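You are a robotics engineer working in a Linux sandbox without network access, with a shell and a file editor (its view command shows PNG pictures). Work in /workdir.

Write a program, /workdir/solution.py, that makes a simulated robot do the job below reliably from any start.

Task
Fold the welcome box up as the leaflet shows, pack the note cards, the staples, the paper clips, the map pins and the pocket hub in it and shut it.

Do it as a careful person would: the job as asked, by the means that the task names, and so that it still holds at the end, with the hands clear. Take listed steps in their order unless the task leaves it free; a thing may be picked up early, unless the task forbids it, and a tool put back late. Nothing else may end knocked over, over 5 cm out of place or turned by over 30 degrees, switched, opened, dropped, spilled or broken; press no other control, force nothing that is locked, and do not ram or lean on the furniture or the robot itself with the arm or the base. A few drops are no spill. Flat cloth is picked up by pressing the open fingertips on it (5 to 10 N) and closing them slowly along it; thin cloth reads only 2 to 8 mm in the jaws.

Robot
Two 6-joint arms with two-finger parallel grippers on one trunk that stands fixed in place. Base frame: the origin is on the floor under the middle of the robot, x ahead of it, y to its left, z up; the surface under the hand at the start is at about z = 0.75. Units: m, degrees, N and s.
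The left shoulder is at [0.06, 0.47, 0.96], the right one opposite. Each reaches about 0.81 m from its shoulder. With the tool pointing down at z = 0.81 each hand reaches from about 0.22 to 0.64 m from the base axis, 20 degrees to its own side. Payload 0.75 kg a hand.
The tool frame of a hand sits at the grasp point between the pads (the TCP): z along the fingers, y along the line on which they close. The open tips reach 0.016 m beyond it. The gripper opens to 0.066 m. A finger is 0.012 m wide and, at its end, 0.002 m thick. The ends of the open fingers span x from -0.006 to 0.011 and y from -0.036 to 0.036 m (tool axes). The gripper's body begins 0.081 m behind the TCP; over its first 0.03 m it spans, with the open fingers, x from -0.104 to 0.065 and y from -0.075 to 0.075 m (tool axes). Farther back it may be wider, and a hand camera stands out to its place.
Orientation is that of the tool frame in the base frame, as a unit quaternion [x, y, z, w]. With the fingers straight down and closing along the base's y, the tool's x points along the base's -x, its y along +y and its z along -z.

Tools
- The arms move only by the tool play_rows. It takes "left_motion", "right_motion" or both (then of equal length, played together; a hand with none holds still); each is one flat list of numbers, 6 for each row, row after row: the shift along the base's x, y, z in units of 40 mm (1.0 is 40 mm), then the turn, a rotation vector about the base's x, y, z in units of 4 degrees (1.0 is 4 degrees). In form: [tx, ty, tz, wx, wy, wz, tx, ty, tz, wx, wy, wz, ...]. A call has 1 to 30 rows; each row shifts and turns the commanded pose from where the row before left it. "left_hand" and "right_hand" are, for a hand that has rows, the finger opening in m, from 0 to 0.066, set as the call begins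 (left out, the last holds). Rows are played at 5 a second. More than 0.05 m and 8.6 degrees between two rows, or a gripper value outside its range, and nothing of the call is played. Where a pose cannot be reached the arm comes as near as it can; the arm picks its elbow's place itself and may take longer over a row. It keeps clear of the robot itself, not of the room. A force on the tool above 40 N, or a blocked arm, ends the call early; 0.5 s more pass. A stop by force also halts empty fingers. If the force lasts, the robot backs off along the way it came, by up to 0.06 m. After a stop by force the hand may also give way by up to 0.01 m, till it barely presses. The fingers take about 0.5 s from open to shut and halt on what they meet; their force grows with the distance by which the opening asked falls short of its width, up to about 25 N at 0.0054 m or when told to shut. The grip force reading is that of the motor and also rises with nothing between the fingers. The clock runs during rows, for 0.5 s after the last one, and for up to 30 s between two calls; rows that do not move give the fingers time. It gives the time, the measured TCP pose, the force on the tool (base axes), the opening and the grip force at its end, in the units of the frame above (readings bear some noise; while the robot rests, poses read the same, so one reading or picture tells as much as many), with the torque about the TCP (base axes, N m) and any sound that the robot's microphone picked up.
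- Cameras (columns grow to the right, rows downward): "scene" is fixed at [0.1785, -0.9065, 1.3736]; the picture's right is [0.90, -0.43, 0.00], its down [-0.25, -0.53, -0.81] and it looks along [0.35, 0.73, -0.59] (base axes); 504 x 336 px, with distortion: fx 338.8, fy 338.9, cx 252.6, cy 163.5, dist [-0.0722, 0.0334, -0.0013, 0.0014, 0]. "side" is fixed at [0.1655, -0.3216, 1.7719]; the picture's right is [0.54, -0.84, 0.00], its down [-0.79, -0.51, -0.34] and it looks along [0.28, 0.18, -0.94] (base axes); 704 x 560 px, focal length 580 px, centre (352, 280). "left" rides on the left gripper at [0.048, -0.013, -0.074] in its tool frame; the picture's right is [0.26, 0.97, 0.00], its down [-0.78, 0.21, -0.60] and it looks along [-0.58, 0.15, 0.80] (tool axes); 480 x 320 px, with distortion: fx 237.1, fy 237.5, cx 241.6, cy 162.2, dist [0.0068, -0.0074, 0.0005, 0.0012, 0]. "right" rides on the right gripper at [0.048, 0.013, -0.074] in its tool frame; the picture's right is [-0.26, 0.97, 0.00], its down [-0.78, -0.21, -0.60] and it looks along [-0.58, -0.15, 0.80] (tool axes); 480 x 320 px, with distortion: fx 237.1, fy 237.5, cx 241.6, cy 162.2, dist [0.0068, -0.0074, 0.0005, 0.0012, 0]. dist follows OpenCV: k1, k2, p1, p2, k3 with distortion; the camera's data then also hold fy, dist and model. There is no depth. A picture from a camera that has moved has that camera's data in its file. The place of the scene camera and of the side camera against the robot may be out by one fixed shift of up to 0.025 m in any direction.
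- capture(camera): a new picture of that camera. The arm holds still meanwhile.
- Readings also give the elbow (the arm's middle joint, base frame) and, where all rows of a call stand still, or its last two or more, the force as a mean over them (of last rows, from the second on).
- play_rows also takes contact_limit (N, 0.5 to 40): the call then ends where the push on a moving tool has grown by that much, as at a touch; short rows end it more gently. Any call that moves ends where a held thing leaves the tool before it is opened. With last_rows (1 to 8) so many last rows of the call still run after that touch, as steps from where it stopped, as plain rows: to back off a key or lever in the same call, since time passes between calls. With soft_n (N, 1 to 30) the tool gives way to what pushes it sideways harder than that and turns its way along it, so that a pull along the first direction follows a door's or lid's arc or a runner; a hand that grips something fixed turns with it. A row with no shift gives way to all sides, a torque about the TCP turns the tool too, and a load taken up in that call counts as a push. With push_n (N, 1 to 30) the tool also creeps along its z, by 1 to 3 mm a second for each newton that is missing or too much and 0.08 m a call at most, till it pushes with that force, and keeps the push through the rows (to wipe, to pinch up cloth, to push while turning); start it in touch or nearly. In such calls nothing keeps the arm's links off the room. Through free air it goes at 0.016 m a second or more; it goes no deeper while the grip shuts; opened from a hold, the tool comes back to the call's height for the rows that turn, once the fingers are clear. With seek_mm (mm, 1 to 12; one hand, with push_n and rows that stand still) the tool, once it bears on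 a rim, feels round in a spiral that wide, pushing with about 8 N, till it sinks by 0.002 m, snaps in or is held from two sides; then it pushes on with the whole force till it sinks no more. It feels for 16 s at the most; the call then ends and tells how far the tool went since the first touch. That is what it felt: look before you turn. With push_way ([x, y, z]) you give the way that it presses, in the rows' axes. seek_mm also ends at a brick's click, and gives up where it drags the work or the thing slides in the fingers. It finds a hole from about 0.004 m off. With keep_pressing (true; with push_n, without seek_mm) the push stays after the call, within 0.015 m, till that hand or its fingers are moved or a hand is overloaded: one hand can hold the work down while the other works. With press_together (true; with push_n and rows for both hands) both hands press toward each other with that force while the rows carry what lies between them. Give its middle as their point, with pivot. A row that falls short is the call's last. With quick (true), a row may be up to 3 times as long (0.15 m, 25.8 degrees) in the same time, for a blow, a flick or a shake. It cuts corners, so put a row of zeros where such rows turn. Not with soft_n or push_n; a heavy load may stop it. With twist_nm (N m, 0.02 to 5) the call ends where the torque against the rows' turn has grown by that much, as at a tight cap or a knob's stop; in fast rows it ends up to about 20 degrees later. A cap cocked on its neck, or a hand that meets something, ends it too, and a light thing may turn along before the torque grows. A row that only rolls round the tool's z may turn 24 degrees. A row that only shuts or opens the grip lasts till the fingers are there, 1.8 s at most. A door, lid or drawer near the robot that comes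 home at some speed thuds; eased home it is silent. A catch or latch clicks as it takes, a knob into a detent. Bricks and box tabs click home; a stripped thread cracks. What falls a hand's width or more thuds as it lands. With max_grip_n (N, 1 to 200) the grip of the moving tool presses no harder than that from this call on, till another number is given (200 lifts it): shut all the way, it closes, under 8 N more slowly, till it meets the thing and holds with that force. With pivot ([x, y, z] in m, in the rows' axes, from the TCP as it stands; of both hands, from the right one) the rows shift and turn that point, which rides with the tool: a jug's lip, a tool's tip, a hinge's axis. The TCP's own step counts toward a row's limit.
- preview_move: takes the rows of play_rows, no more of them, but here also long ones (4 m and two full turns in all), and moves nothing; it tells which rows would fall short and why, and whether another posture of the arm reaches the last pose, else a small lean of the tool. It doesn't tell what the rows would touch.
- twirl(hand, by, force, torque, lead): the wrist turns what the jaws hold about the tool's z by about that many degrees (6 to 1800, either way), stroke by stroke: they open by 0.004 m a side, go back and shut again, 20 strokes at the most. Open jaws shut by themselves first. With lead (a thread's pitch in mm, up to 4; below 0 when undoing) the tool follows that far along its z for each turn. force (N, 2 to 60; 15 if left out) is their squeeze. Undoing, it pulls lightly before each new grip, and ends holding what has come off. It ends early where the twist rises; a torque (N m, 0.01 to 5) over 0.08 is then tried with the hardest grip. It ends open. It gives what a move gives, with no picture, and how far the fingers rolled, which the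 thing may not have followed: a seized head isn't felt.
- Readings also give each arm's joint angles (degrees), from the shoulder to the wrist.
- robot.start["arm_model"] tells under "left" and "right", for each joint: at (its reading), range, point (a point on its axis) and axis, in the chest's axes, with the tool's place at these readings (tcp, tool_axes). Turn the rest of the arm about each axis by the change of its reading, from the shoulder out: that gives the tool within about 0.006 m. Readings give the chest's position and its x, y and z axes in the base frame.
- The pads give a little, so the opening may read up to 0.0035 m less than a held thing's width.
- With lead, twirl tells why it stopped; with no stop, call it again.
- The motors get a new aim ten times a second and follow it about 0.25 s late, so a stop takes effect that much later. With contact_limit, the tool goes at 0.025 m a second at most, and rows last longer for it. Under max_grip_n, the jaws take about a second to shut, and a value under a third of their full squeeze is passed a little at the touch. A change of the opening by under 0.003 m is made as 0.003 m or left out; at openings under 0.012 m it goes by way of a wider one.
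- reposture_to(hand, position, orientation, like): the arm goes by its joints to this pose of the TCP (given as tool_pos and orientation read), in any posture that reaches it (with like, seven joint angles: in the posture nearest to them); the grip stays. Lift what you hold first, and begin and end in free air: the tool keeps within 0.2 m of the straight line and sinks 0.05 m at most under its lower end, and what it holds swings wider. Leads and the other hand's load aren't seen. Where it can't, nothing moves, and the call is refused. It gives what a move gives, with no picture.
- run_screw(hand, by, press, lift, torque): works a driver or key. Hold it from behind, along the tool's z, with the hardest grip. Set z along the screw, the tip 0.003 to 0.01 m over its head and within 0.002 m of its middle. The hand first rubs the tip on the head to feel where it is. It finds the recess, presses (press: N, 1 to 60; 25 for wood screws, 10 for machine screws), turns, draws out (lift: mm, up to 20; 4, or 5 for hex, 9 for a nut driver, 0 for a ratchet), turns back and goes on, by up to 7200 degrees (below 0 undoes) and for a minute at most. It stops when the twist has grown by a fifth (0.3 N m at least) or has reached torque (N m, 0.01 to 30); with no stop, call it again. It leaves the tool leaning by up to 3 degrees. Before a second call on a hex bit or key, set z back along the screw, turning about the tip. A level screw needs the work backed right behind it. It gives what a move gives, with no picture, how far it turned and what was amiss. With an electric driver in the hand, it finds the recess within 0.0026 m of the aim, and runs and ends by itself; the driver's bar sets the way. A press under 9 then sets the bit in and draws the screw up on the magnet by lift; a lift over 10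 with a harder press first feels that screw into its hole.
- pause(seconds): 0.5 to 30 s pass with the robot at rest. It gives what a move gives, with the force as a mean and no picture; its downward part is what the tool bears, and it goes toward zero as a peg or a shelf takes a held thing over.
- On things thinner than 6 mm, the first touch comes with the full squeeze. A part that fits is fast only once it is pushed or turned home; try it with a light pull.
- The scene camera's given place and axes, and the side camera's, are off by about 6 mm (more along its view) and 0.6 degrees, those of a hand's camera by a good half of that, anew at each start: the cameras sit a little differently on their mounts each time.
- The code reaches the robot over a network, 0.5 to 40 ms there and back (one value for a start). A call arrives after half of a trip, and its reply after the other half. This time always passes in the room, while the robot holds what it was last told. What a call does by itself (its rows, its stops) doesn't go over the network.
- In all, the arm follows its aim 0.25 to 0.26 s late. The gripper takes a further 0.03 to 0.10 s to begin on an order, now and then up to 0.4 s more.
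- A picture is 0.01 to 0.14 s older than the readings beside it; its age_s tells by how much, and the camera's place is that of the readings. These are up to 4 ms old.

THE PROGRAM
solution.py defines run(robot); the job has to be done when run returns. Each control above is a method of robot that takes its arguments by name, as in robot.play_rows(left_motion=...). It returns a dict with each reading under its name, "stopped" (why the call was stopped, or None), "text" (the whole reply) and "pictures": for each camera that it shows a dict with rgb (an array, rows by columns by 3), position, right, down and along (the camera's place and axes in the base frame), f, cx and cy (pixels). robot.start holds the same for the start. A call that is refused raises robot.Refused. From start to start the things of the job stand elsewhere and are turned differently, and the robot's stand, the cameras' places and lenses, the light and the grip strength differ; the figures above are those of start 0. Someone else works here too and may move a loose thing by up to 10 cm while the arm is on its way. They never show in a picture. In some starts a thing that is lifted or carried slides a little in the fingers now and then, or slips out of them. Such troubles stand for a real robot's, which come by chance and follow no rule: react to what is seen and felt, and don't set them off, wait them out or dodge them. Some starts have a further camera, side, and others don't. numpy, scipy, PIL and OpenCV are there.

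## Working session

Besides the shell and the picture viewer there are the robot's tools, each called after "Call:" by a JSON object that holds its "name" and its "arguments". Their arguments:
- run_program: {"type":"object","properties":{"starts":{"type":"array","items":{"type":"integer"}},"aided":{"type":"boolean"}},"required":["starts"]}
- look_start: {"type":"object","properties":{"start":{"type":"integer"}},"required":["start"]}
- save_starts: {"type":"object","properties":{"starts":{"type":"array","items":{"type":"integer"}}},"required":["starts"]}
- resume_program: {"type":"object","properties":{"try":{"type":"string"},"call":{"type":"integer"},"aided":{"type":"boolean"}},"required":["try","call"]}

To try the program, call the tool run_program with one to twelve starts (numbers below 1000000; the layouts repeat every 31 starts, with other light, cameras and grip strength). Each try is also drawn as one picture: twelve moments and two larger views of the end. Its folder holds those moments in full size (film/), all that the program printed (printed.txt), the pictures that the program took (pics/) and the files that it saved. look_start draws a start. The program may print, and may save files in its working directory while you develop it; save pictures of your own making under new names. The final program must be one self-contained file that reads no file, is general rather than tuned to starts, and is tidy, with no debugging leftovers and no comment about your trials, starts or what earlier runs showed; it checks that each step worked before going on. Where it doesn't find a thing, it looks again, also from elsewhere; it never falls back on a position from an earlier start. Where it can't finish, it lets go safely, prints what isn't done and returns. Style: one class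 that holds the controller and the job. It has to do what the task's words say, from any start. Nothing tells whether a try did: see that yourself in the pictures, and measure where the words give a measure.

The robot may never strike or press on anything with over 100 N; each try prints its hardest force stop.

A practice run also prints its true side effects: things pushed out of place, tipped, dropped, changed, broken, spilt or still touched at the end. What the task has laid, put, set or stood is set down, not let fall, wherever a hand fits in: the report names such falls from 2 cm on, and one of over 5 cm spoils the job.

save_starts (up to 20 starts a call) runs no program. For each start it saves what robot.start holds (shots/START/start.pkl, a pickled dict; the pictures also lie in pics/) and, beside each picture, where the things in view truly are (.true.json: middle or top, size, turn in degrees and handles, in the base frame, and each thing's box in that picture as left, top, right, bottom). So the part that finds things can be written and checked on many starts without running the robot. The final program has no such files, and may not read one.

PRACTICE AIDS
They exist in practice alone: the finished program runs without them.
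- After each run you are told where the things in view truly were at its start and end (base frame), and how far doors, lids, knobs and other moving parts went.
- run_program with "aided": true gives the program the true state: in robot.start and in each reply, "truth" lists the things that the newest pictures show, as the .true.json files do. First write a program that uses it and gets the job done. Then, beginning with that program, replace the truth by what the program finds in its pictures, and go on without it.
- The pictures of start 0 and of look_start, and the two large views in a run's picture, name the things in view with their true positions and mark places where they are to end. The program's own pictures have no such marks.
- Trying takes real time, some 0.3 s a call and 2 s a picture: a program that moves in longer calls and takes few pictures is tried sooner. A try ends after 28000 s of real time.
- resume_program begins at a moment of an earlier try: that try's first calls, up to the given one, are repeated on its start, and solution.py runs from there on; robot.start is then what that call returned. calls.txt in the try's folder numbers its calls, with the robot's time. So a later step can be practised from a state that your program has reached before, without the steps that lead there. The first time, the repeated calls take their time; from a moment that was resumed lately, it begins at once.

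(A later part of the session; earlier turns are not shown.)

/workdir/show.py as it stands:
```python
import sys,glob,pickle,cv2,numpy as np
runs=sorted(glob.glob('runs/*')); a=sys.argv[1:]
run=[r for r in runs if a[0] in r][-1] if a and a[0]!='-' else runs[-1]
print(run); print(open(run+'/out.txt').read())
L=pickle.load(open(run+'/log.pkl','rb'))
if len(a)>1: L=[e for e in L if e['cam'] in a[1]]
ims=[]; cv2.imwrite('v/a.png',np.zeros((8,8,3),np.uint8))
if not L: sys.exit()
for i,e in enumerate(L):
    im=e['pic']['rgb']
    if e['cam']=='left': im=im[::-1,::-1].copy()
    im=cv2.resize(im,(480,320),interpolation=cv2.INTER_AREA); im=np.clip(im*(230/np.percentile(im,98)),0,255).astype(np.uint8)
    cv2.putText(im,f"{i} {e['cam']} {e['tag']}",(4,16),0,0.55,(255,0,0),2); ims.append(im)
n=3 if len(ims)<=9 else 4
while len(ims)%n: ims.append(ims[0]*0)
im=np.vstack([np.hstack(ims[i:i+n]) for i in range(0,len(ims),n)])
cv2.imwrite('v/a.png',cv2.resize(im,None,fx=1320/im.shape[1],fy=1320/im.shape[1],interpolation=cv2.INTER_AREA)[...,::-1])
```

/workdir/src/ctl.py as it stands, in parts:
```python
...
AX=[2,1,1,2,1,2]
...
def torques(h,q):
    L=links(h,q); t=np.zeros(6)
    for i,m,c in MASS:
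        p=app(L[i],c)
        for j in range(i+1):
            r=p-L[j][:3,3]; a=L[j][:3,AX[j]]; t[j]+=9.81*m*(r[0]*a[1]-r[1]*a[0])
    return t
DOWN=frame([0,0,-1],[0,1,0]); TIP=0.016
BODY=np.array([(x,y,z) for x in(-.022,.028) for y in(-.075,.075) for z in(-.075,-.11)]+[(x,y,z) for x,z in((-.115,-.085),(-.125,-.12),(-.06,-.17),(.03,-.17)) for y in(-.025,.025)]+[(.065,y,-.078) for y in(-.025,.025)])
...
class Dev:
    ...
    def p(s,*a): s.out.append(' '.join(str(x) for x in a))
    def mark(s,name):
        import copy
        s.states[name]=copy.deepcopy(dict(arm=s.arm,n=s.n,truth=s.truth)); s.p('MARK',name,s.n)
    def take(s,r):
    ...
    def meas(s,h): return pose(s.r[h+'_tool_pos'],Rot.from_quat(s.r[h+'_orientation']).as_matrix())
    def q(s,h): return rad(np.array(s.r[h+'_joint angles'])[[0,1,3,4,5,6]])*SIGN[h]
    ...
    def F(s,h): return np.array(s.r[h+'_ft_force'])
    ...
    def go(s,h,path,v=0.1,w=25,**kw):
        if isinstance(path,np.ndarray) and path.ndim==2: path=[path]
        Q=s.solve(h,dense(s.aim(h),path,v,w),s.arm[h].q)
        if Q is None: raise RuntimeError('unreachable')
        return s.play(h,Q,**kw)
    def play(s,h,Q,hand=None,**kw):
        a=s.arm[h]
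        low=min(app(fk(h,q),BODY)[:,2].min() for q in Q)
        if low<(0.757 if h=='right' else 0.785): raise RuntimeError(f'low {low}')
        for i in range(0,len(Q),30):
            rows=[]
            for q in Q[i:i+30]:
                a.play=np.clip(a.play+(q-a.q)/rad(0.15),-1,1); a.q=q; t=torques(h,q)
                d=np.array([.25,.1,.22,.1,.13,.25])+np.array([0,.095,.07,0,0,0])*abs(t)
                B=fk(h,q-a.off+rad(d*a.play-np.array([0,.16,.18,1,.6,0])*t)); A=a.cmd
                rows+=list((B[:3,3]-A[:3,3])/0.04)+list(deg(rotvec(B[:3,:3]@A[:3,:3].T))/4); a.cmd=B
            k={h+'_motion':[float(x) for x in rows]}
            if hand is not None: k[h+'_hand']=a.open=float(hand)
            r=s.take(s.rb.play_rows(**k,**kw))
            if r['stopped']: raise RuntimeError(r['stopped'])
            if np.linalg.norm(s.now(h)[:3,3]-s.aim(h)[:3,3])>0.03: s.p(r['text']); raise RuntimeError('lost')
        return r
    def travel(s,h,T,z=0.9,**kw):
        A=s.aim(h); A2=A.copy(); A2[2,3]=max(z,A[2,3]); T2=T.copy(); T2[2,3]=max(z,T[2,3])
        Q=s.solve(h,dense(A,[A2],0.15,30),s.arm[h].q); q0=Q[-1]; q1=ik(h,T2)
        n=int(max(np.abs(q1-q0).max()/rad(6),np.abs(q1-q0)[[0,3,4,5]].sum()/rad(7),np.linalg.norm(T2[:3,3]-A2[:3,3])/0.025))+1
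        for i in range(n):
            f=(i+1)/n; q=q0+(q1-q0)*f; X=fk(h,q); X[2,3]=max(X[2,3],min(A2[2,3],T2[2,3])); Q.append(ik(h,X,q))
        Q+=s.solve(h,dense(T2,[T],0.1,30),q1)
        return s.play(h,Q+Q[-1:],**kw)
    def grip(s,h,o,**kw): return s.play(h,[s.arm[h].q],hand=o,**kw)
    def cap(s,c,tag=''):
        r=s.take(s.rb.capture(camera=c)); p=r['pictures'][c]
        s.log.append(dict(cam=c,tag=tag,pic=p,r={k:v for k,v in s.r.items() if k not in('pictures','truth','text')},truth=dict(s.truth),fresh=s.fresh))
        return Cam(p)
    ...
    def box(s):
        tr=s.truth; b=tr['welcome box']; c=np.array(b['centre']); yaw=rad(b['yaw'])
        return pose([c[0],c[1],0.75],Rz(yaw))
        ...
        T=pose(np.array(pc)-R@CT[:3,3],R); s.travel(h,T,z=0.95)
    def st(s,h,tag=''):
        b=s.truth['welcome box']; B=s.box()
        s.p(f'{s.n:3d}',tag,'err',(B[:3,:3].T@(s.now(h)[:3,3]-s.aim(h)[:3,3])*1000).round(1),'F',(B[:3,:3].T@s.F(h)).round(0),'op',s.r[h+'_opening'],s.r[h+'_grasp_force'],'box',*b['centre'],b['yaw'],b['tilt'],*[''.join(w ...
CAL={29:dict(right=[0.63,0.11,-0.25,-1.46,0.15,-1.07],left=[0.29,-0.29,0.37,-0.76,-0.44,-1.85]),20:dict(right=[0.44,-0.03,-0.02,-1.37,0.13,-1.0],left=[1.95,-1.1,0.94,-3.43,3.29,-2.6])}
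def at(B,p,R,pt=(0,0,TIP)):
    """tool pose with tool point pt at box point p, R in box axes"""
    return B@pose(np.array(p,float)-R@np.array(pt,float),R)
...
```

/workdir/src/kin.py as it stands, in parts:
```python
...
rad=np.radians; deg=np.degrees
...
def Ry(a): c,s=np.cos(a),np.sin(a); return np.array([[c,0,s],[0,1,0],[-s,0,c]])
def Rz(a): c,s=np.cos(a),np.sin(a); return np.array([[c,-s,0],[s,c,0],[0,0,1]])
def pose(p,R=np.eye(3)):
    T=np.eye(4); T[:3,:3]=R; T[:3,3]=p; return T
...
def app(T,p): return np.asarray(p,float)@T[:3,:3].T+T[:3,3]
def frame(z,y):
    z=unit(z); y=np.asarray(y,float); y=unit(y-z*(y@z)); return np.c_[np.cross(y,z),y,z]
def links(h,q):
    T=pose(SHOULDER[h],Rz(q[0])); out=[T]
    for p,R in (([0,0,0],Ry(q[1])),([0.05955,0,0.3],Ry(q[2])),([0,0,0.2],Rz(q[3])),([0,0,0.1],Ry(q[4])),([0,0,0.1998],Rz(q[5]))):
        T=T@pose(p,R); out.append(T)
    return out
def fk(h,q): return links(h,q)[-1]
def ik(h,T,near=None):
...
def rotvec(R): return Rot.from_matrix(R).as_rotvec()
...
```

View /workdir/runs/013_start29/film.png

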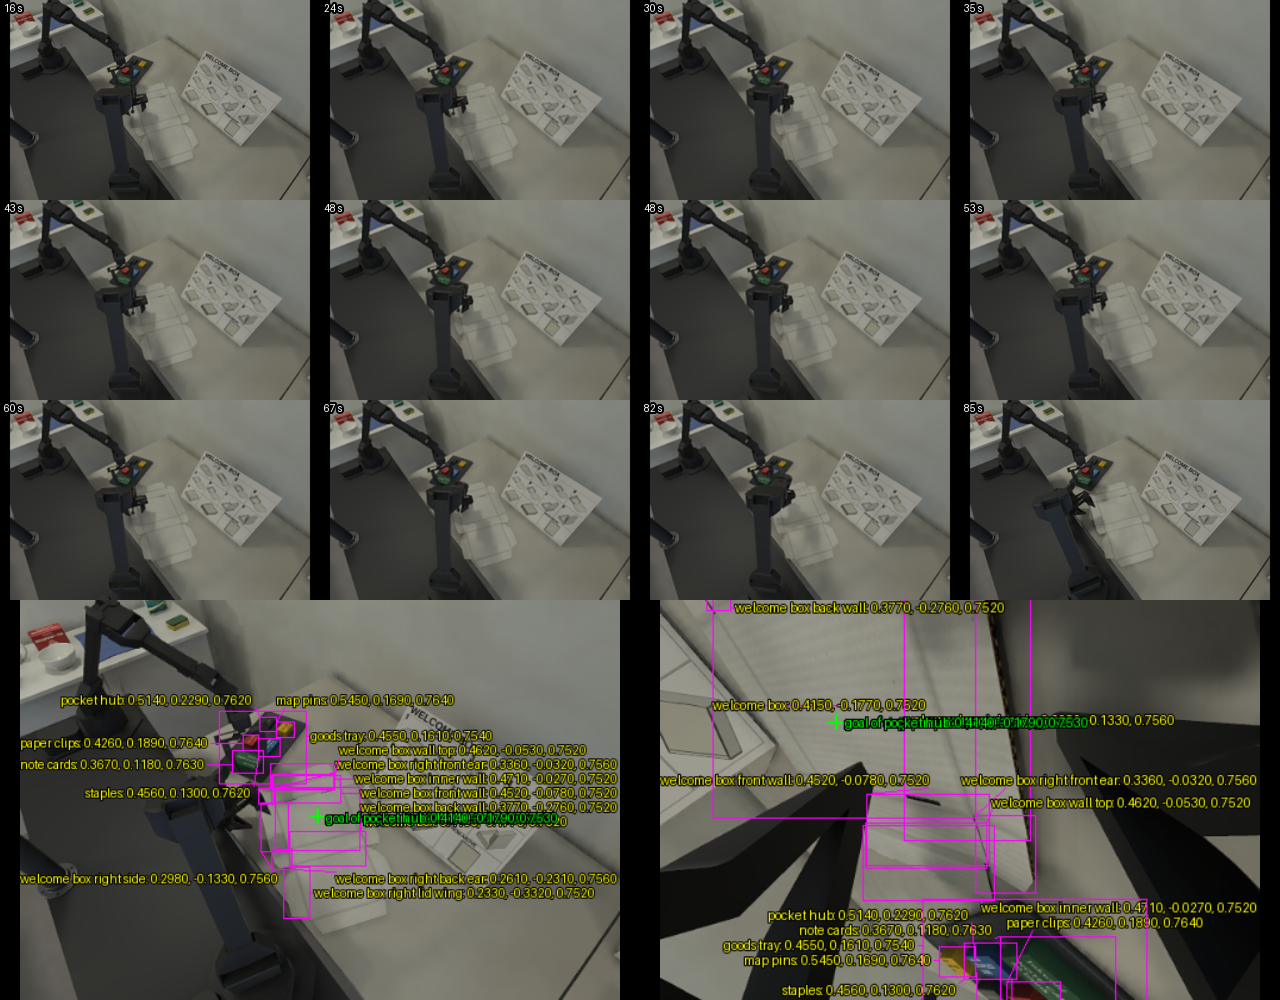

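```bash
cd /workdir && python3 - <<'EOF'
s=open('src/ctl.py').read()
s=s.replace("def play(s,h,Q,hand=None,**kw):\n        a=s.arm[h]","def play(s,h,Q,hand=None,force=None,**kw):\n        a=s.arm[h]; f0=getattr(a,'f',np.zeros(3)); a.f=f0 if force is None else np.array(force,float); j=0")
s=s.replace("B=fk(h,q-a.off+rad(d*a.play-np.array([0,.16,.18,1,.6,0])*t)); A=a.cmd","j+=1; f=f0+(a.f-f0)*min(1,j/min(3,len(Q))); B=fk(h,q-a.off+rad(d*a.play+GIVE*(jac(h,q).T@f-t))); A=a.cmd")
s=s.replace("DOWN=frame(","GIVE=np.array([.6,.16,.18,1,.6,2])\ndef jac(h,q):\n    L=links(h,q); p=app(L[-1],[0,0,0.016]); return np.array([np.cross(T[:3,k],p-T[:3,3]) for T,k in zip(L,AX)]).T\nDOWN=frame(")
s=s.replace("    def st(s,h,tag=''):","    def jt(s,h):\n        q=ik(h,s.meas(h),s.q(h)); L=links(h,q); p=L[-1][:3,3]; t=-np.array([np.cross(T[:3,k],p-T[:3,3])@s.F(h)+T[:3,k]@s.r[h+'_moment'] for T,k in zip(L,AX)])\n        s.p('    dq',deg(ik(h,s.arm[h].cmd,q)-q).round(2),'tau',t.round(2),'grav',torques(h,q).round(2))\n    def st(s,h,tag=''):")
open('src/ctl.py','w').write(s)
EOF
cat > src/e4.py <<'EOF'
def make(robot): return Dev(robot,CAL[29],('/workdir/runs/013_start29/states.pkl','pre'))
def job(d):
    h='right'
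    def pv(h,path,tag):
        A=d.arm[h].cmd; rows=[]
        for B in path: rows+=list((B[:3,3]-A[:3,3])/0.04)+list(deg(rotvec(B[:3,:3]@A[:3,:3].T))/4); A=B
        r=d.rb.preview_move(**{h+'_motion':[float(x) for x in rows]}); d.p(tag,r['text'][:260].replace('\n',' '))
    R=frame([0,0,-1],[-1,0,0])@Rz(np.pi); B=d.box()
    # unheld lift
    Rt=Ry(rad(12))@R
    d.go(h,[at(B,[0.16,0,0.04],Rt),at(B,[0.16,0,0.0015],Rt)],hand=0)
    d.go(h,at(B,[0.143,0,0.0015],Rt),v=0.02); d.st(h,'under')
    for z in(.008,.016,.03): d.go(h,at(B,[0.143-z*0.25,0,z],Rt),v=0.02); d.st(h,'lift')
    d.go(h,[at(B,[0.143,0,0.002],Rt),at(B,[0.165,0,0.002],Rt),at(B,[0.165,0,0.05],R),at(B,[0,0.04,0.05],R),at(B,[0,0.04,0.003],R)]); d.st(h,'centre'); d.jt(h)
    d.play(h,[d.arm[h].q]*3,force=[0,0,-15]); d.st(h,'press'); d.jt(h)
    for p in([0.03,0.04],[-0.02,0.04],[0,0.04],[0,0.08],[0,0.04]):
        d.go(h,at(B,[*p,0.003],R),v=0.03); d.st(h,'drag'); d.jt(h)
    d.go(h,at(B,[*p,0.003],Rz(0.3)@R)); d.st(h,'spin'); d.jt(h)
    d.go(h,at(B,[0,0.04,0.1],R),force=[0,0,0])
    P=lambda x,y,z,a=0:pose([x,y,z],Rz(rad(a))@DOWN)
    for a in(0,90):
        pv(h,[P(.35,-.2,.85,a),P(.35,-.2,.77,a)]+[P(.35-.01*i,-.2,.77,a) for i in range(1,27)],f'plat x {a}')
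    pv(h,[P(.35,-.2,1.0),P(.05,-.15,1.0)]+[P(.05,-.15,1-.01*i) for i in range(1,27)],'plat z')
    d.travel('left',P(.35,0.08,0.85),z=0.95)
    for a in(0,90):
        pv(h,[P(.35,-.2,.85,a),P(.35,-.2,.85,a)]+[P(.35,-.2+.01*i,.85,a) for i in range(1,27)],f'hands {a}')
EOF
cat src/kin.py src/ctl.py src/e4.py > solution.py
```

```text
(no output)
```

Call:
{"name": "resume_program", "arguments": {"try": "013_start29", "call": 40, "aided": true}}

```text
start 29: the program ran to its end; ended at 117 s after 21 calls; force stops 0; side effects: none; picture: runs/014_start29/film.png
truly, at the start (base frame, m): welcome box middle [0.407, -0.18, 0.751], turned 160.0 degrees; note cards middle [0.367, 0.118, 0.763], turned 119.0 degrees; welcome box inside top [0.406, -0.181, 0.753], turned 160.0 degrees; staples middle [0.456, 0.13, 0.762], turned -156.0 degrees; paper clips middle [0.426, 0.189, 0.764], turned -151.0 degrees; map pins middle [0.545, 0.169, 0.764], turned -158.0 degrees; pocket hub middle [0.514, 0.229, 0.762], turned -152.0 degrees; welcome box right front ear middle [0.326, -0.036, 0.751], turned to -0.0 degrees (shut 90.0, open 0.0); welcome box right side middle [0.289, -0.137, 0.751], turned to 0.0 degrees (shut 90.0, open 0.0); welcome box right back ear middle [0.253, -0.235, 0.751], turned to 0.0 degrees (shut 90.0, open 0.0); welcome box front wall middle [0.443, -0.08, 0.751], turned to -0.0 degrees (shut 90.0, open 0.0); goods tray middle [0.455, 0.161, 0.754], turned 116.0 degrees; welcome box wall top middle [0.452, -0.055, 0.751], turned to -0.0 degrees (shut 90.0, open 0.0); welcome box inner wall middle [0.462, -0.029, 0.751], turned to -0.0 degrees (shut 90.0, open 0.0); welcome box back wall middle [0.37, -0.279, 0.751],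 turned to -0.0 degrees (shut 90.0, open 0.0); welcome box right lid wing middle [0.226, -0.337, 0.751], turned to 0.0 degrees (shut 90.0, open 0.0)
truly, at the end (base frame, m): welcome box middle [0.422, -0.176, 0.752], turned 159.0 degrees; note cards middle [0.367, 0.118, 0.763], turned 119.0 degrees; welcome box inside top [0.421, -0.177, 0.753], turned 159.0 degrees; staples middle [0.456, 0.13, 0.762], turned -156.0 degrees; paper clips middle [0.426, 0.189, 0.764], turned -151.0 degrees; map pins middle [0.545, 0.169, 0.764], turned -158.0 degrees; pocket hub middle [0.514, 0.229, 0.762], turned -152.0 degrees; welcome box back wall middle [0.384, -0.274, 0.752], turned to -0.0 degrees (shut 90.0, open 0.0); welcome box right front ear middle [0.344, -0.03, 0.756], turned to -0.0 degrees (shut 90.0, open 0.0); goods tray middle [0.455, 0.161, 0.754], turned 116.0 degrees; welcome box right side middle [0.305, -0.13, 0.756], turned to 9.8 degrees (shut 90.0, open 0.0); welcome box right back ear middle [0.267, -0.228, 0.756], turned to 0.0 degrees (shut 90.0, open 0.0); welcome box left side middle [0.539, -0.221, 0.752], turned to 0.1 degrees (shut 90.0, open 0.0); welcome box left back ear middle [0.501, -0.319, 0.752], turned to 0.1 degrees (shut 90.0, open 0.0); welcome box inner wall middle [0.48, -0.027, 0.752], turned to 0.0 degrees (shut 90.0, open 0.0); welcome box front wall middle [0.46, -0.077, 0.752], turned to 0.0 degrees (shut 90.0, open 0.0)
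truly, parts that move: welcome box right front ear turns from 90 (shut) to 0 (open) degrees: -0 at the start, -0 to -0 on the way, -0 at the end; welcome box right side turns from 90 (shut) to 0 (open) degrees: 0 at the start, 0 to 29 on the way, 9.8 at the end; welcome box right back ear turns from 90 (shut) to 0 (open) degrees: 0 at the start, 0 to 0 on the way, 0 at the end; welcome box front wall turns from 90 (shut) to 0 (open) degrees: -0 at the start, -0 to -0 on the way, 0 at the end; welcome box wall top turns from 90 (shut) to 0 (open) degrees: -0 at the start, -0 to -0 on the way, 0 at the end; welcome box inner wall turns from 90 (shut) to 0 (open) degrees: -0 at the start, -0 to -0 on the way, 0 at the end; welcome box back wall turns from 90 (shut) to 0 (open) degrees: -0 at the start, -0 to -0 on the way, -0 at the end; welcome box right lid wing turns from 90 (shut) to 0 (open) degrees: 0 at the start, 0 to 0 on the way, 0 at the end
```

```bash
cd /workdir && python3 show.py; tail -3 runs/013_start29/calls.txt
```

```text
runs/014_start29
  NOTE right hand out of reach, approached as far as the arm can : row 9 (row 9: the arm would meet the robot's body; short by 0.01 m and 0.0 degrees)
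 42 under err [ 1.4 -0.1 10. ] F [1. 3. 1.] op 0.0 0.0 box 0.419 -0.179 0.752 159.0 0 rs=9.8
 43 lift err [ 1.8 -0.2 11.2] F [ 0. -1. -3.] op 0.0 0.0 box 0.419 -0.179 0.752 159.0 0 rs=9.8
 44 lift err [ 1.3 -0.1 10.1] F [-1.  0. -2.] op 0.0 0.0 box 0.419 -0.179 0.752 159.0 0 rs=9.8
 45 lift err [ 0.9  0.9 10.5] F [ 1. -1. -2.] op 0.0 0.0 box 0.419 -0.179 0.752 159.0 0 rs=9.8
 46 centre err [-0.1  1.6 10.8] F [-0. -1.  0.] op 0.0 0.0 box 0.419 -0.179 0.752 159.0 0 rs=9.8
    dq [-0.03  1.21 -0.23 -0.15 -1.61  0.2 ] tau [-0.16  0.34  0.43 -0.02  0.14  0.01] grav [ 0.    6.52  2.57 -0.04  0.06  0.  ]
 47 press err [3.4 7.4 0.8] F [-1. -1.  1.] op 0.0 0.1 box 0.419 -0.179 0.752 159.0 0 rs=9.8
    dq [-0.03  1.18 -0.26 -0.1  -1.32  0.18] tau [ 0.15  0.77  0.76  0.    0.19 -0.02] grav [ 0.    6.52  2.48 -0.03  0.05  0.  ]
 48 drag err [3.4 6.3 2.7] F [-2. -3. -2.] op 0.0 0.1 box 0.419 -0.179 0.752 159.0 0 rs=9.8
    dq [ 0.26  0.08 -0.37  0.09 -1.15  0.38] tau [ 0.22 -0.29  1.09  0.13  0.73  0.05] grav [ 0.    6.26  2.41 -0.03  0.05  0.  ]
 49 drag err [6.8 5.8 0.5] F [2. 3. 2.] op 0.0 0.1 box 0.42 -0.179 0.751 159.0 0 rs=9.8
    dq [-0.47  1.28 -1.3  -0.15 -0.82 -0.24] tau [-0.15 -0.01 -1.1  -0.1  -0.69 -0.07] grav [ 0.    6.68  2.54 -0.04  0.04  0.  ]
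 50 drag err [3.9 6.4 1.1] F [-2. -3. -3.] op 0.0 0.2 box 0.42 -0.179 0.752 159.0 0 rs=9.8
    dq [ 0.34 -0.42  0.1  -0.11 -1.77  0.55] tau [ 0.08 -0.48  0.94  0.07  0.74  0.05] grav [ 0.    6.53  2.49 -0.03  0.04  0.  ]
 51 drag err [4.3 4.2 2.6] F [-1. -3. -2.] op 0.0 0.0 box 0.42 -0.179 0.752 159.0 0 rs=9.8
    dq [-0.33 -0.27  0.36 -0.11 -1.97 -0.04] tau [-0.22 -0.02  1.18 -0.15  0.72 -0.05] grav [ 0.    6.01  2.32 -0.03  0.04  0.  ]
 52 drag err [4.6 7.  0.4] F [1. 4. 1.] op 0.0 0.1 box 0.422 -0.176 0.751 159.0 0 rs=9.8
    dq [ 0.25  1.18 -1.16  0.05 -0.96  0.36] tau [ 0.22 -0.15 -1.23  0.15 -0.68  0.07] grav [ 0.    6.51  2.48 -0.03  0.05  0.  ]
 53 spin err [4.5 6.2 0.3] F [3. 3. 1.] op 0.0 0.0 box 0.422 -0.176 0.752 159.0 0 rs=9.8
    dq [ 0.2   0.93 -0.69  0.08 -1.45 -0.54] tau [-0.14 -0.3  -1.39 -0.16 -0.76 -0.1 ] grav [ 0.    6.53  2.47 -0.04  0.03  0.  ]
plat x 0 right hand would fall short: row 17, 18, 19, 20, 21, 22, 23, 24, 25, 26, 27, 28 (row 17: the arm would meet the robot's body; short by 0.007 m and 0.0 degrees; no clear posture reaches the last pose from here)
plat x 90 right hand would fall short: row 17, 18, 19, 20, 21, 22, 23, 24, 25, 26, 27, 28 (row 17: the arm would meet the robot's body; short by 0.006 m and 0.0 degrees; no clear posture reaches the last pose from here)
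plat z right hand would fall short: row 19, 20, 21, 22, 23, 24, 25, 26, 27, 28 (row 19: the arm would meet the robot's body; short by 0.012 m and 0.0 degrees; no clear posture reaches the last pose from here)
hands 0 right hand would fall short: row 22, 23, 24, 25, 26, 27, 28 (row 22: the arm would meet the other arm; short by 0.009 m and 0.0 degrees; no clear posture reaches the last pose from here; it does with the tool turned by [21.0, -21.0, 0.0] degrees about the base
hands 90 right hand would fall short: row 16, 17, 18, 19, 20, 21, 22, 23, 24, 25, 26, 27, 28 (row 16: the arm would meet the other arm; short by 0.008 m and 0.0 degrees; no clear posture reaches the last pose from here)
real 23

39 71.2 s play_rows
40 81.8 s pause
41 84.7 s play_rows
```

```bash
cd /workdir
cat > src/e4.py <<'EOF'
def make(robot): return Dev(robot,CAL[29],('/workdir/runs/013_start29/states.pkl','pre'))
def job(d):
    h='right'
    R=frame([0,0,-1],[-1,0,0])@Rz(np.pi); B=d.box()
    d.go(h,[at(B,[0,0.04,0.05],R),at(B,[0,0.04,0.003],R)],hand=0); d.st(h,'centre'); d.jt(h)
    d.play(h,[d.arm[h].q]*3,force=[0,0,-15]); d.st(h,'press'); d.jt(h)
    for p in([0.02,0.04],[-0.03,0.04],[-0.03,0.08],[-0.03,0.04]):
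        d.go(h,at(B,[*p,0.003],R),v=0.03); d.st(h,'drag'); d.jt(h)
    d.go(h,at(B,[*p,0.003],Rz(0.3)@R)); d.st(h,'spin'); d.jt(h)
    d.go(h,at(B,[*p,0.05],R),force=[0,0,0]); B=d.box()
    Rt=Ry(rad(12))@R
    d.go(h,[at(B,[0.16,0,0.04],Rt),at(B,[0.16,0,0.0015],Rt)]); d.cap(h)
    d.go(h,at(B,[0.143,0,0.0015],Rt),v=0.02); d.st(h,'under')
    for z in(.008,.016,.03): d.go(h,at(B,[0.143-z*0.25,0,z],Rt),v=0.02); d.st(h,'lift')
    d.go(h,[at(B,[0.143,0,0.002],Rt),at(B,[0.165,0,0.002],Rt),at(B,[0.165,0,0.05],R)])
    sg=np.sign(R[0,1])
    for N,t0,seq in [(10,-2.7,[(t,8) for t in(10,18,26,34,42,50)])]:
        B=d.box(); xa=0.089
        def P(xa,za,op,tilt): return at(B,[xa,0,za],Ry(-rad(tilt))@R,(0,-sg*op/2,TIP))
        zp=0.003
        d.go(h,P(xa-0.003,0.03,.066,t0),hand=0.066,max_grip_n=N)
        d.go(h,[P(xa-0.003,0.003,.066,t0)],v=0.03)
        d.go(h,[P(xa,zp,0.06,t0)]*3,force=[0,0,-20]); d.st(h,'press')
        d.grip(h,0.04,max_grip_n=N); d.st(h,'close'); last=0
        for t,w in seq:
            op=d.r[h+'_opening']
            d.go(h,P(xa,zp,op,t),w=w); d.st(h,f'tilt {t}'); d.jt(h)
            if d.r[h+'_opening']<0.042 or d.truth['right side']['now']<last: break
            last=d.truth['right side']['now']
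        d.go(h,P(xa,0.003,0.066,t),force=[0,0,0],hand=0.066); d.st(h,'up')
        d.go(h,P(xa,0.05,op,t)); d.st(h,'up')
    d.mark('pre')
EOF
cat src/kin.py src/ctl.py src/e4.py > solution.py
```

```text
(no output)
```

Call:
{"name": "resume_program", "arguments": {"try": "013_start29", "call": 40, "aided": true}}

```text
start 29: the program ran to its end; ended at 128 s after 27 calls; force stops 0; side effects: none; picture: runs/015_start29/film.png
truly, at the start (base frame, m): welcome box middle [0.407, -0.18, 0.751], turned 160.0 degrees; note cards middle [0.367, 0.118, 0.763], turned 119.0 degrees; welcome box inside top [0.406, -0.181, 0.753], turned 160.0 degrees; staples middle [0.456, 0.13, 0.762], turned -156.0 degrees; paper clips middle [0.426, 0.189, 0.764], turned -151.0 degrees; map pins middle [0.545, 0.169, 0.764], turned -158.0 degrees; pocket hub middle [0.514, 0.229, 0.762], turned -152.0 degrees; welcome box right front ear middle [0.326, -0.036, 0.751], turned to -0.0 degrees (shut 90.0, open 0.0); welcome box right side middle [0.289, -0.137, 0.751], turned to 0.0 degrees (shut 90.0, open 0.0); welcome box right back ear middle [0.253, -0.235, 0.751], turned to 0.0 degrees (shut 90.0, open 0.0); welcome box front wall middle [0.443, -0.08, 0.751], turned to -0.0 degrees (shut 90.0, open 0.0); goods tray middle [0.455, 0.161, 0.754], turned 116.0 degrees; welcome box wall top middle [0.452, -0.055, 0.751], turned to -0.0 degrees (shut 90.0, open 0.0); welcome box inner wall middle [0.462, -0.029, 0.751], turned to -0.0 degrees (shut 90.0, open 0.0); welcome box back wall middle [0.37, -0.279, 0.751], turned to -0.0 degrees (shut 90.0, open 0.0); welcome box right lid wing middle [0.226, -0.337, 0.751], turned to 0.0 degrees (shut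 90.0, open 0.0)
truly, at the end (base frame, m): welcome box middle [0.455, -0.187, 0.752], turned 163.0 degrees; note cards middle [0.366, 0.119, 0.763], turned 119.0 degrees; welcome box inside top [0.454, -0.189, 0.753], turned 163.0 degrees; staples middle [0.456, 0.131, 0.762], turned -156.0 degrees; paper clips middle [0.426, 0.19, 0.764], turned -152.0 degrees; map pins middle [0.545, 0.169, 0.764], turned -159.0 degrees; pocket hub middle [0.514, 0.23, 0.762], turned -153.0 degrees; welcome box right side middle [0.338, -0.151, 0.764], turned to 30.4 degrees (shut 90.0, open 0.0); welcome box right front ear middle [0.369, -0.049, 0.764], turned to -0.1 degrees (shut 90.0, open 0.0); welcome box right back ear middle [0.307, -0.252, 0.764], turned to -0.1 degrees (shut 90.0, open 0.0); welcome box back wall middle [0.423, -0.288, 0.752], turned to 0.0 degrees (shut 90.0, open 0.0); welcome box front wall middle [0.486, -0.086, 0.752], turned to 0.2 degrees (shut 90.0, open 0.0); welcome box wall top middle [0.494, -0.06, 0.752], turned to 0.0 degrees (shut 90.0, open 0.0); welcome box inner wall middle [0.502, -0.035, 0.752], turned to 0.0 degrees (shut 90.0, open 0.0); goods tray middle [0.455, 0.161, 0.754], turned 115.0 degrees; welcome box right lid wing middle [0.282, -0.353, 0.752], turned to 0.1 degrees (shut 90.0, open 0.0)
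truly, parts that move: welcome box right front ear turns from 90 (shut) to 0 (open) degrees: -0 at the start, -0.1 to -0 on the way, -0.1 at the end; welcome box right side turns from 90 (shut) to 0 (open) degrees: 0 at the start, 0 to 65.2 on the way, 30.4 at the end; welcome box right back ear turns from 90 (shut) to 0 (open) degrees: 0 at the start, -0.1 to 0 on the way, -0.1 at the end; welcome box front wall turns from 90 (shut) to 0 (open) degrees: -0 at the start, -0 to 0.2 on the way, 0.2 at the end; welcome box wall top turns from 90 (shut) to 0 (open) degrees: -0 at the start, -0 to -0 on the way, 0 at the end; welcome box inner wall turns from 90 (shut) to 0 (open) degrees: -0 at the start, -0 to -0 on the way, 0 at the end; welcome box back wall turns from 90 (shut) to 0 (open) degrees: -0 at the start, -0.2 to -0 on the way, 0 at the end; welcome box right lid wing turns from 90 (shut) to 0 (open) degrees: 0 at the start, 0 to 0.1 on the way, 0.1 at the end
```

```bash
cd /workdir && python3 show.py
```

```text
runs/015_start29
 41 centre err [0.1 0.7 0.4] F [-0. -0.  1.] op 0.0269 0.0 box 0.415 -0.177 0.752 159.0 0 rs=11.6
    dq [-0.21 -0.23 -0.15 -0.07 -0.25  0.03] tau [ 0.11  0.45  0.36  0.02  0.07 -0.02] grav [ 0.    6.57  2.51 -0.03  0.06  0.  ]
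 42 press err [-1.9  1.3  0.3] F [-2. -2. 15.] op 0.0119 4.9 box 0.413 -0.177 0.751 159.0 0 rs=11.6
    dq [-0.    0.86  0.26  0.1   0.19  0.02] tau [ 0.42  6.69  4.21  0.19  0.49 -0.  ] grav [ 0.    6.57  2.51 -0.03  0.06  0.  ]
 43 drag err [-6.   4.5  0.2] F [-5. -1.  4.] op 0.0 26.1 box 0.4 -0.174 0.751 159.0 0 rs=11.6
    dq [ 1.17 -0.48  0.03  0.25  0.33  0.45] tau [1.57 2.54 2.52 0.61 0.77 0.06] grav [ 0.    6.39  2.45 -0.03  0.06  0.  ]
 44 drag err [15.9 -6.3  0.2] F [ 8.  4. 17.] op 0.0 24.9 box 0.429 -0.174 0.751 159.0 0 rs=11.6
    dq [-2.18  1.04 -0.86 -0.79 -0.1  -0.43] tau [-2.13  6.07  0.6  -0.79 -1.64  0.02] grav [ 0.    6.81  2.59 -0.04  0.05  0.  ]
 45 drag err [ 4.6 -4.5  0.3] F [-1. -5.  5.] op 0.0 25.6 box 0.423 -0.21 0.751 162.0 0 rs=11.6
    dq [-1.12 -0.61  0.35 -0.15  0.15 -0.39] tau [-0.85  2.86  2.73 -0.38  0.76 -0.05] grav [ 0.    6.32  2.42 -0.04  0.06  0.  ]
 46 drag err [-2.4  9.2  0.1] F [ 5. 10. 18.] op 0.0 26.0 box 0.439 -0.189 0.751 163.0 0 rs=11.6
    dq [ 1.08  1.1  -1.02  0.48 -0.37  0.16] tau [ 1.14  5.99 -0.29  0.46 -2.18  0.07] grav [ 0.    6.8   2.58 -0.03  0.05  0.  ]
 47 spin err [-2.8  8.3  0.1] F [ 3.  9. 18.] op 0.0 25.7 box 0.439 -0.188 0.751 163.0 0 rs=11.6
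    dq [ 1.03  0.92 -0.65  0.5  -0.64 -1.14] tau [ 1.7   5.99  0.24  0.44 -1.87 -0.15] grav [ 0.    6.8   2.57 -0.04  0.04  0.  ]
 51 under err [ 3.5 -0.4 -0.3] F [2. 3. 1.] op 0.0 25.4 box 0.444 -0.188 0.752 163.0 0 rs=11.0
 52 lift err [ 2.8 -0.7  0.5] F [ 0. -0. -2.] op 0.0 25.4 box 0.445 -0.189 0.752 163.0 0 rs=11.0
 53 lift err [ 3.1  0.1 -0.6] F [ 1.  1. -2.] op 0.0 25.9 box 0.447 -0.19 0.755 163.0 2 rs=11.0
 54 lift err [ 3.1 -0.6 -0.2] F [ 1.  0. -3.] op 0.0 25.5 box 0.449 -0.19 0.763 163.0 4 rs=11.0
 58 press err [ 0.9 -0.1 -0.2] F [ 0. -2. 14.] op 0.066 0.0 box 0.45 -0.189 0.751 163.0 0 rs=10.9
 59 close err [ 0.8  0.  -0.1] F [ 1. -0. 17.] op 0.0605 8.0 box 0.448 -0.188 0.751 163.0 0 rs=10.9
 60 tilt 10 err [-0.1  0.   0.1] F [ 2.  2. 17.] op 0.0592 8.1 box 0.448 -0.188 0.751 163.0 0 rs=27.0
    dq [-0.49  1.27 -0.54  0.31  0.56 -0.63] tau [-0.28  6.83  2.67 -0.02 -0.49 -0.05] grav [ 0.    6.67  2.53 -0.09  0.    0.01]
 61 tilt 18 err [-0.2 -0.2 -0.1] F [ 2.  2. 17.] op 0.0578 8.3 box 0.448 -0.188 0.751 163.0 0 rs=37.5
    dq [-0.47  1.15 -0.38 -0.09  0.11 -0.52] tau [-0.33  6.88  2.54 -0.27 -0.83 -0.03] grav [ 0.    6.9   2.56 -0.15 -0.07  0.02]
 62 tilt 26 err [ 2.  -0.2 -0.5] F [ 4.  3. 17.] op 0.053 6.8 box 0.448 -0.188 0.751 163.0 0 rs=46.4
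    dq [-0.76  1.09 -0.4  -0.29 -0.36 -0.46] tau [-1.13  6.47  1.39 -0.76 -1.83 -0.03] grav [ 0.    7.15  2.56 -0.2  -0.14  0.03]
 63 tilt 34 err [ 9.7 -0.5 -1.1] F [ 8.  6. 20.] op 0.0452 7.2 box 0.448 -0.188 0.751 163.0 0 rs=50.6
    dq [-1.46  1.06 -0.89 -0.89 -0.89 -0.44] tau [-1.92  6.77  0.12 -1.23 -3.24 -0.02] grav [ 0.    7.4   2.53 -0.24 -0.22  0.04]
 64 tilt 42 err [11.8 -1.   0.7] F [10.  8. 23.] op 0.0439 9.5 box 0.45 -0.188 0.751 163.0 0 rs=57.3
    dq [-1.65  1.24 -1.11 -1.19 -1.35 -0.31] tau [-2.3   7.44 -0.56 -1.35 -4.44 -0.12] grav [ 0.    7.68  2.52 -0.28 -0.29  0.05]
 65 tilt 50 err [11.9 -1.5  0.9] F [ 9.  7. 23.] op 0.0439 9.5 box 0.451 -0.188 0.751 163.0 0 rs=65.2
    dq [-1.76  1.31 -1.19 -1.18 -1.44 -0.39] tau [-2.2   7.54 -0.34 -1.58 -4.54  0.05] grav [ 0.    7.93  2.52 -0.31 -0.34  0.05]
 66 up err [ 4.9 -3.8  1.6] F [-3. -4. -3.] op 0.0656 0.1 box 0.455 -0.187 0.752 163.0 0 rs=30.4
 67 up err [ 1.2 -2.1  1.5] F [ 0. -0. -2.] op 0.0656 0.1 box 0.455 -0.187 0.752 163.0 0 rs=30.4
MARK pre 67
real 49
```

```bash
cd /workdir && sed -i 's/GIVE=np.array(\[.6,.16,.18,1,.6,2\])/GIVE=np.array([.9,.16,.2,.8,.4,5])/' src/ctl.py && cat > src/e4.py <<'EOF'
def make(robot): return Dev(robot,CAL[29],('/workdir/runs/015_start29/states.pkl','pre'))
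def job(d):
    h='right'
    R=frame([0,0,-1],[-1,0,0])@Rz(np.pi); B=d.box()
    ph=d.truth['right side']['now']
    def K(a,r,n=0): return at(B,np.array([0.1015,0,0.0015])+Ry(-rad(a))@[r,0,n],Ry(rad(90-a))@R)
    a0=55; n=0.018*np.sin(rad(ph-a0))
    d.go(h,[K(110,0.08),K(90,0.08),K(a0,0.07,n),K(a0,0.018,n)],hand=0.04,max_grip_n=200); d.cap(h); d.st(h,'fork')
    d.go(h,[K(a0,0.018,n*(1-i/4)) for i in range(5)],hand=0.0); d.st(h,'shut')
    for a,w in((55,0),(90,0),(90,10),(90,0),(120,0),(138,0),(138,10)):
        d.go(h,[K(x,0.018) for x in np.linspace(a0,a,5)[1:]]); a0=a; d.st(h,f'a {a}'); m=B[:3,:3].T@d.r[h+'_moment']
        if w: d.take(d.rb.pause(seconds=w)); d.st(h,'held')
        d.go(h,K(a,0.018,-0.012),hand=0.05); d.st(h,'open'); d.p(m,B[:3,:3].T@d.r[h+'_moment'])
        if a==120: d.cap('left'); d.cap(h)
        if not(a==138 and w): d.go(h,[K(a,0.018,-0.006),K(a,0.018)],hand=0)
    d.go(h,K(a,0.08,-0.02)); d.st(h,'out'); d.take(d.rb.pause(seconds=20)); d.st(h,'wait');d.mark('side')
    d.cap('left'); d.cap(h)
EOF
cat src/kin.py src/ctl.py src/e4.py > solution.py
```

```text
(no output)
```

Call:
{"name": "resume_program", "arguments": {"try": "015_start29", "call": 67, "aided": true}}

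```text
start 29: the program ran to its end; ended at 203 s after 31 calls; force stops 0; side effects: none; picture: runs/016_start29/film.png
truly, at the start (base frame, m): welcome box middle [0.407, -0.18, 0.751], turned 160.0 degrees; note cards middle [0.367, 0.118, 0.763], turned 119.0 degrees; welcome box inside top [0.406, -0.181, 0.753], turned 160.0 degrees; staples middle [0.456, 0.13, 0.762], turned -156.0 degrees; paper clips middle [0.426, 0.189, 0.764], turned -151.0 degrees; map pins middle [0.545, 0.169, 0.764], turned -158.0 degrees; pocket hub middle [0.514, 0.229, 0.762], turned -152.0 degrees; welcome box right front ear middle [0.326, -0.036, 0.751], turned to -0.0 degrees (shut 90.0, open 0.0); welcome box right side middle [0.289, -0.137, 0.751], turned to 0.0 degrees (shut 90.0, open 0.0); welcome box right back ear middle [0.253, -0.235, 0.751], turned to 0.0 degrees (shut 90.0, open 0.0); welcome box front wall middle [0.443, -0.08, 0.751], turned to -0.0 degrees (shut 90.0, open 0.0); goods tray middle [0.455, 0.161, 0.754], turned 116.0 degrees; welcome box wall top middle [0.452, -0.055, 0.751], turned to -0.0 degrees (shut 90.0, open 0.0); welcome box inner wall middle [0.462, -0.029, 0.751], turned to -0.0 degrees (shut 90.0, open 0.0); welcome box back wall middle [0.37, -0.279, 0.751], turned to -0.0 degrees (shut 90.0, open 0.0); welcome box right lid wing middle [0.226, -0.337, 0.751], turned to 0.0 degrees (shut 90.0, open 0.0)
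truly, at the end (base frame, m): welcome box middle [0.448, -0.168, 0.752], turned 164.0 degrees; note cards middle [0.366, 0.119, 0.763], turned 119.0 degrees; welcome box inside top [0.448, -0.169, 0.753], turned 164.0 degrees; staples middle [0.456, 0.131, 0.762], turned -156.0 degrees; paper clips middle [0.426, 0.19, 0.764], turned -152.0 degrees; map pins middle [0.545, 0.169, 0.764], turned -159.0 degrees; pocket hub middle [0.514, 0.23, 0.762], turned -153.0 degrees; welcome box right side middle [0.348, -0.138, 0.776], turned to 84.3 degrees (shut 90.0, open 0.0); welcome box right front ear middle [0.379, -0.035, 0.775], turned to 0.1 degrees (shut 90.0, open 0.0); welcome box back wall middle [0.418, -0.269, 0.751], turned to -0.0 degrees (shut 90.0, open 0.0); welcome box right back ear middle [0.319, -0.239, 0.775], turned to 0.2 degrees (shut 90.0, open 0.0); welcome box front wall middle [0.478, -0.066, 0.752], turned to 0.0 degrees (shut 90.0, open 0.0); welcome box wall top middle [0.485, -0.04, 0.752], turned to -0.0 degrees (shut 90.0, open 0.0); welcome box left side middle [0.569, -0.203, 0.752], turned to 0.3 degrees (shut 90.0, open 0.0); welcome box inner wall middle [0.493, -0.014, 0.752], turned to 0.0 degrees (shut 90.0, open 0.0); welcome box left back ear middle [0.539, -0.304, 0.752], turned to 0.0 degrees (shut 90.0, open 0.0)
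truly, parts that move: welcome box right front ear turns from 90 (shut) to 0 (open) degrees: -0 at the start, -11.8 to 0.1 on the way, 0.1 at the end; welcome box right side turns from 90 (shut) to 0 (open) degrees: 0 at the start, 0 to 141.7 on the way, 84.3 at the end; welcome box right back ear turns from 90 (shut) to 0 (open) degrees: 0 at the start, -12.1 to 0.2 on the way, 0.2 at the end; welcome box front wall turns from 90 (shut) to 0 (open) degrees: -0 at the start, -0 to 0.3 on the way, 0 at the end; welcome box wall top turns from 90 (shut) to 0 (open) degrees: -0 at the start, -0 to -0 on the way, -0 at the end; welcome box inner wall turns from 90 (shut) to 0 (open) degrees: -0 at the start, -0 to -0 on the way, 0 at the end; welcome box back wall turns from 90 (shut) to 0 (open) degrees: -0 at the start, -0.2 to 0.1 on the way, -0 at the end; welcome box right lid wing turns from 90 (shut) to 0 (open) degrees: 0 at the start, 0 to 0.1 on the way, 0.1 at the end
```

```bash
cd /workdir && python3 show.py
```

```text
runs/016_start29
 69 fork err [1.6 0.5 0.8] F [0. 2. 2.] op 0.0398 0.1 box 0.455 -0.187 0.752 163.0 0 rs=30.4
 70 shut err [ 1.8 -2.3  2.5] F [ 0. -0. -2.] op 0.002 32.9 box 0.457 -0.186 0.751 163.0 0 rs=53.2
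 71 a 55 err [ 1.7 -2.3  2.6] F [ 0. -1. -2.] op 0.002 33.7 box 0.457 -0.186 0.751 163.0 0 rs=53.5
 72 open err [-4.3 -2.5  6.4] F [-3.  0.  9.] op 0.0496 0.0 box 0.458 -0.187 0.752 163.0 0 rs=30.7
[ 0.043   0.2014 -0.09  ] [ 0.149  -0.1113  0.04  ]
 74 a 90 err [-2.2 -2.7  6.2] F [ 2.  4. 10.] op 0.002 33.6 box 0.459 -0.185 0.751 163.0 0 rs=87.7
 75 open err [ 1.9 -1.4  0.8] F [-2. -4. -2.] op 0.0507 0.0 box 0.467 -0.188 0.752 163.0 0 rs=41.2
[ 0.3004  0.2487 -0.05  ] [ 0.0088 -0.0287  0.07  ]
 77 a 90 err [ 3.3 -5.9 11.9] F [ 6.  8. 19.] op 0.0075 33.0 box 0.471 -0.186 0.751 162.0 0 rs=62.3
 78 held err [ 1.7 -6.3 12.4] F [ 4.  6. 18.] op 0.0068 33.5 box 0.472 -0.186 0.751 162.0 0 rs=64.2
 79 open err [ 0.9 -1.2  1. ] F [-3. -4. -2.] op 0.05 0.0 box 0.472 -0.186 0.752 162.0 0 rs=41.2
[ 0.0998  0.3233 -0.12  ] [0.0545 0.0271 0.07  ]
 81 a 90 err [ 2.7 -5.8 12.1] F [ 6.  7. 18.] op 0.0071 32.8 box 0.473 -0.183 0.751 162.0 0 rs=62.4
 82 open err [ 1.  -1.3  0.9] F [-1. -4. -3.] op 0.05 0.0 box 0.473 -0.183 0.752 162.0 0 rs=41.2
[ 0.1086  0.2946 -0.21  ] [0.0574 0.0175 0.09  ]
 84 a 120 err [-11.6  -4.4  13.9] F [-3.  1. 15.] op 0.002 29.4 box 0.464 -0.174 0.751 163.0 0 rs=118.4
 85 open err [ 1.5 -0.6  0.4] F [-3. -4. -3.] op 0.0496 0.0 box 0.472 -0.177 0.752 163.0 0 rs=57.5
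[0.2824 0.034  0.08  ] [ 0.0183 -0.0258  0.1   ]
 89 a 138 err [-8.9 -1.1 11.1] F [-0.  3. 12.] op 0.0017 33.3 box 0.457 -0.172 0.751 163.0 0 rfe=-1.4 rs=136.8 rbe=-1.4
 90 open err [ 2.2 -1.3  1.3] F [-4. -4. -2.] op 0.05 0.1 box 0.466 -0.175 0.752 163.0 0 rfe=-1.2 rs=73.7 rbe=-1.3
[ 0.0677  0.0521 -0.04  ] [-0.0478 -0.0146  0.03  ]
 92 a 138 err [-2.3 -0.2 13.6] F [ 2.  6. 16.] op 0.002 33.0 box 0.444 -0.167 0.751 164.0 0 rfe=-9.1 rs=140.8 rbe=-9.3
 93 held err [-2.7 -0.4 13.1] F [ 1.  4. 14.] op 0.002 32.6 box 0.444 -0.166 0.751 164.0 0 rfe=-11.8 rs=141.7 rbe=-12.1
 94 open err [ 1.3 -1.2  2. ] F [-4. -3. -2.] op 0.0496 0.3 box 0.444 -0.166 0.751 164.0 0 rs=103.6
[ 0.1103 -0.395   0.05  ] [ 0.0404 -0.0295  0.05  ]
 95 out err [ 1.8 -0.1  0. ] F [5. 4. 1.] op 0.0496 0.1 box 0.448 -0.168 0.752 164.0 0 rs=84.3
 96 wait err [ 1.7 -0.1  0.1] F [6. 3. 0.] op 0.0496 0.0 box 0.448 -0.168 0.752 164.0 0 rs=84.3
MARK side 96
real 72
```

View /workdir/v/a.png

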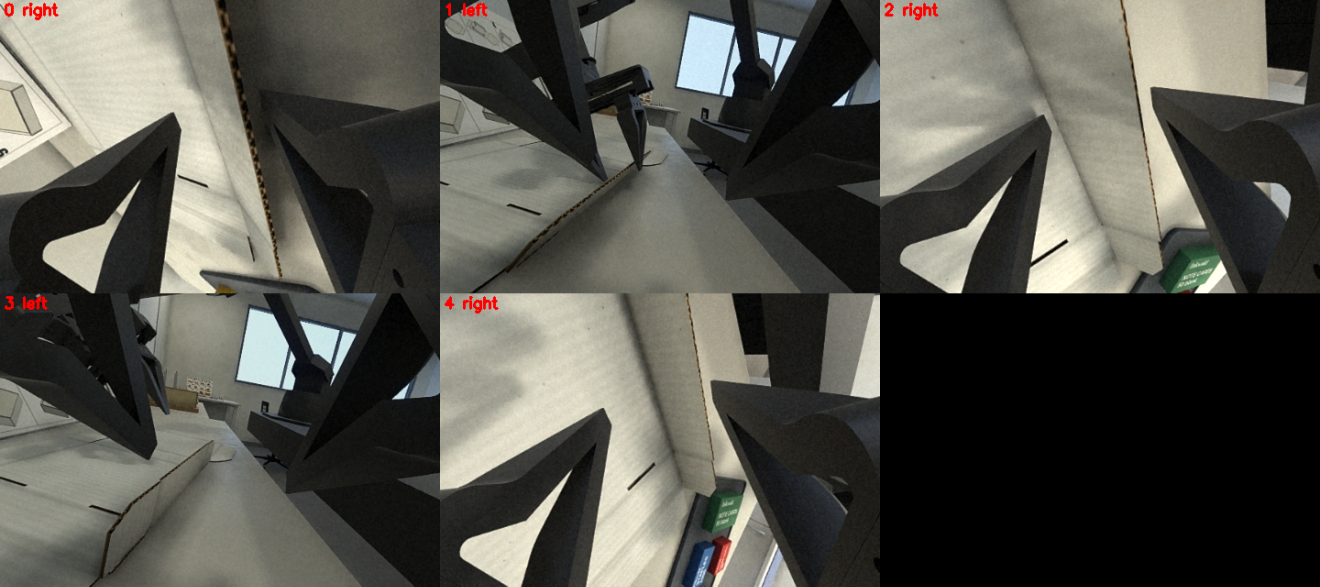

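```bash
cd /workdir
cat > src/e4.py <<'EOF'
def make(robot): return Dev(robot,CAL[29],('/workdir/runs/015_start29/states.pkl','pre'))
def job(d):
    h='right'
    R=frame([0,0,-1],[-1,0,0])@Rz(np.pi); B=d.box()
    def K(a,r,n=0): return at(B,np.array([0.1015,0,0.0015])+Ry(-rad(a))@[r,0,n],Ry(rad(90-a))@R)
    d.go(h,[K(110,0.08),K(90,0.08)],hand=0.04,max_grip_n=200); d.cap(h)
    for a,w,rep in((90,0,1),(90,0,4),(90,10,1),(90,30,1),(90,120,1)):
        B=d.box(); ph=d.truth['right side']['now']
        a0=max(55,ph); n=0.018*np.sin(rad(ph-a0))
        d.go(h,[K(a0,0.07,n),K(a0,0.018,n)],hand=0.03)
        d.go(h,[K(a0,0.018,n*(1-i/4)) for i in range(5)],hand=0.0)
        d.go(h,([K(x,0.018) for x in np.linspace(a0,a,3)])*rep,w=40); d.st(h,f'a {a}'); m=B[:3,:3].T@d.r[h+'_moment']
        for i in range(0,w,30): d.take(d.rb.pause(seconds=min(30,w))); d.p(B[:3,:3].T@d.r[h+'_moment'],d.truth['right side']['now'])
        d.go(h,[K(a,0.018,-0.015),K(a,0.07,-0.015)],hand=0.066); d.st(h,'open'); d.p(m,B[:3,:3].T@d.r[h+'_moment'])
    d.take(d.rb.pause(seconds=30)); d.st(h,'wait'); B=d.box()
    d.go(h,[at(B,[0.095,0,0.07],R)]*3+[at(B,[0.095,0,0.035],R),at(B,[0.125,0,0.025],R),at(B,[0.135,0,0.003],R)],hand=0); d.st(h,'flat')
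    d.go(h,[at(B,[0.125,0,0.025],R),at(B,[0.095,0,0.035],R),at(B,[0.095,0,0.07],R)]); d.st(h,'back')
EOF
cat src/kin.py src/ctl.py src/e4.py > solution.py
```

```text
(no output)
```

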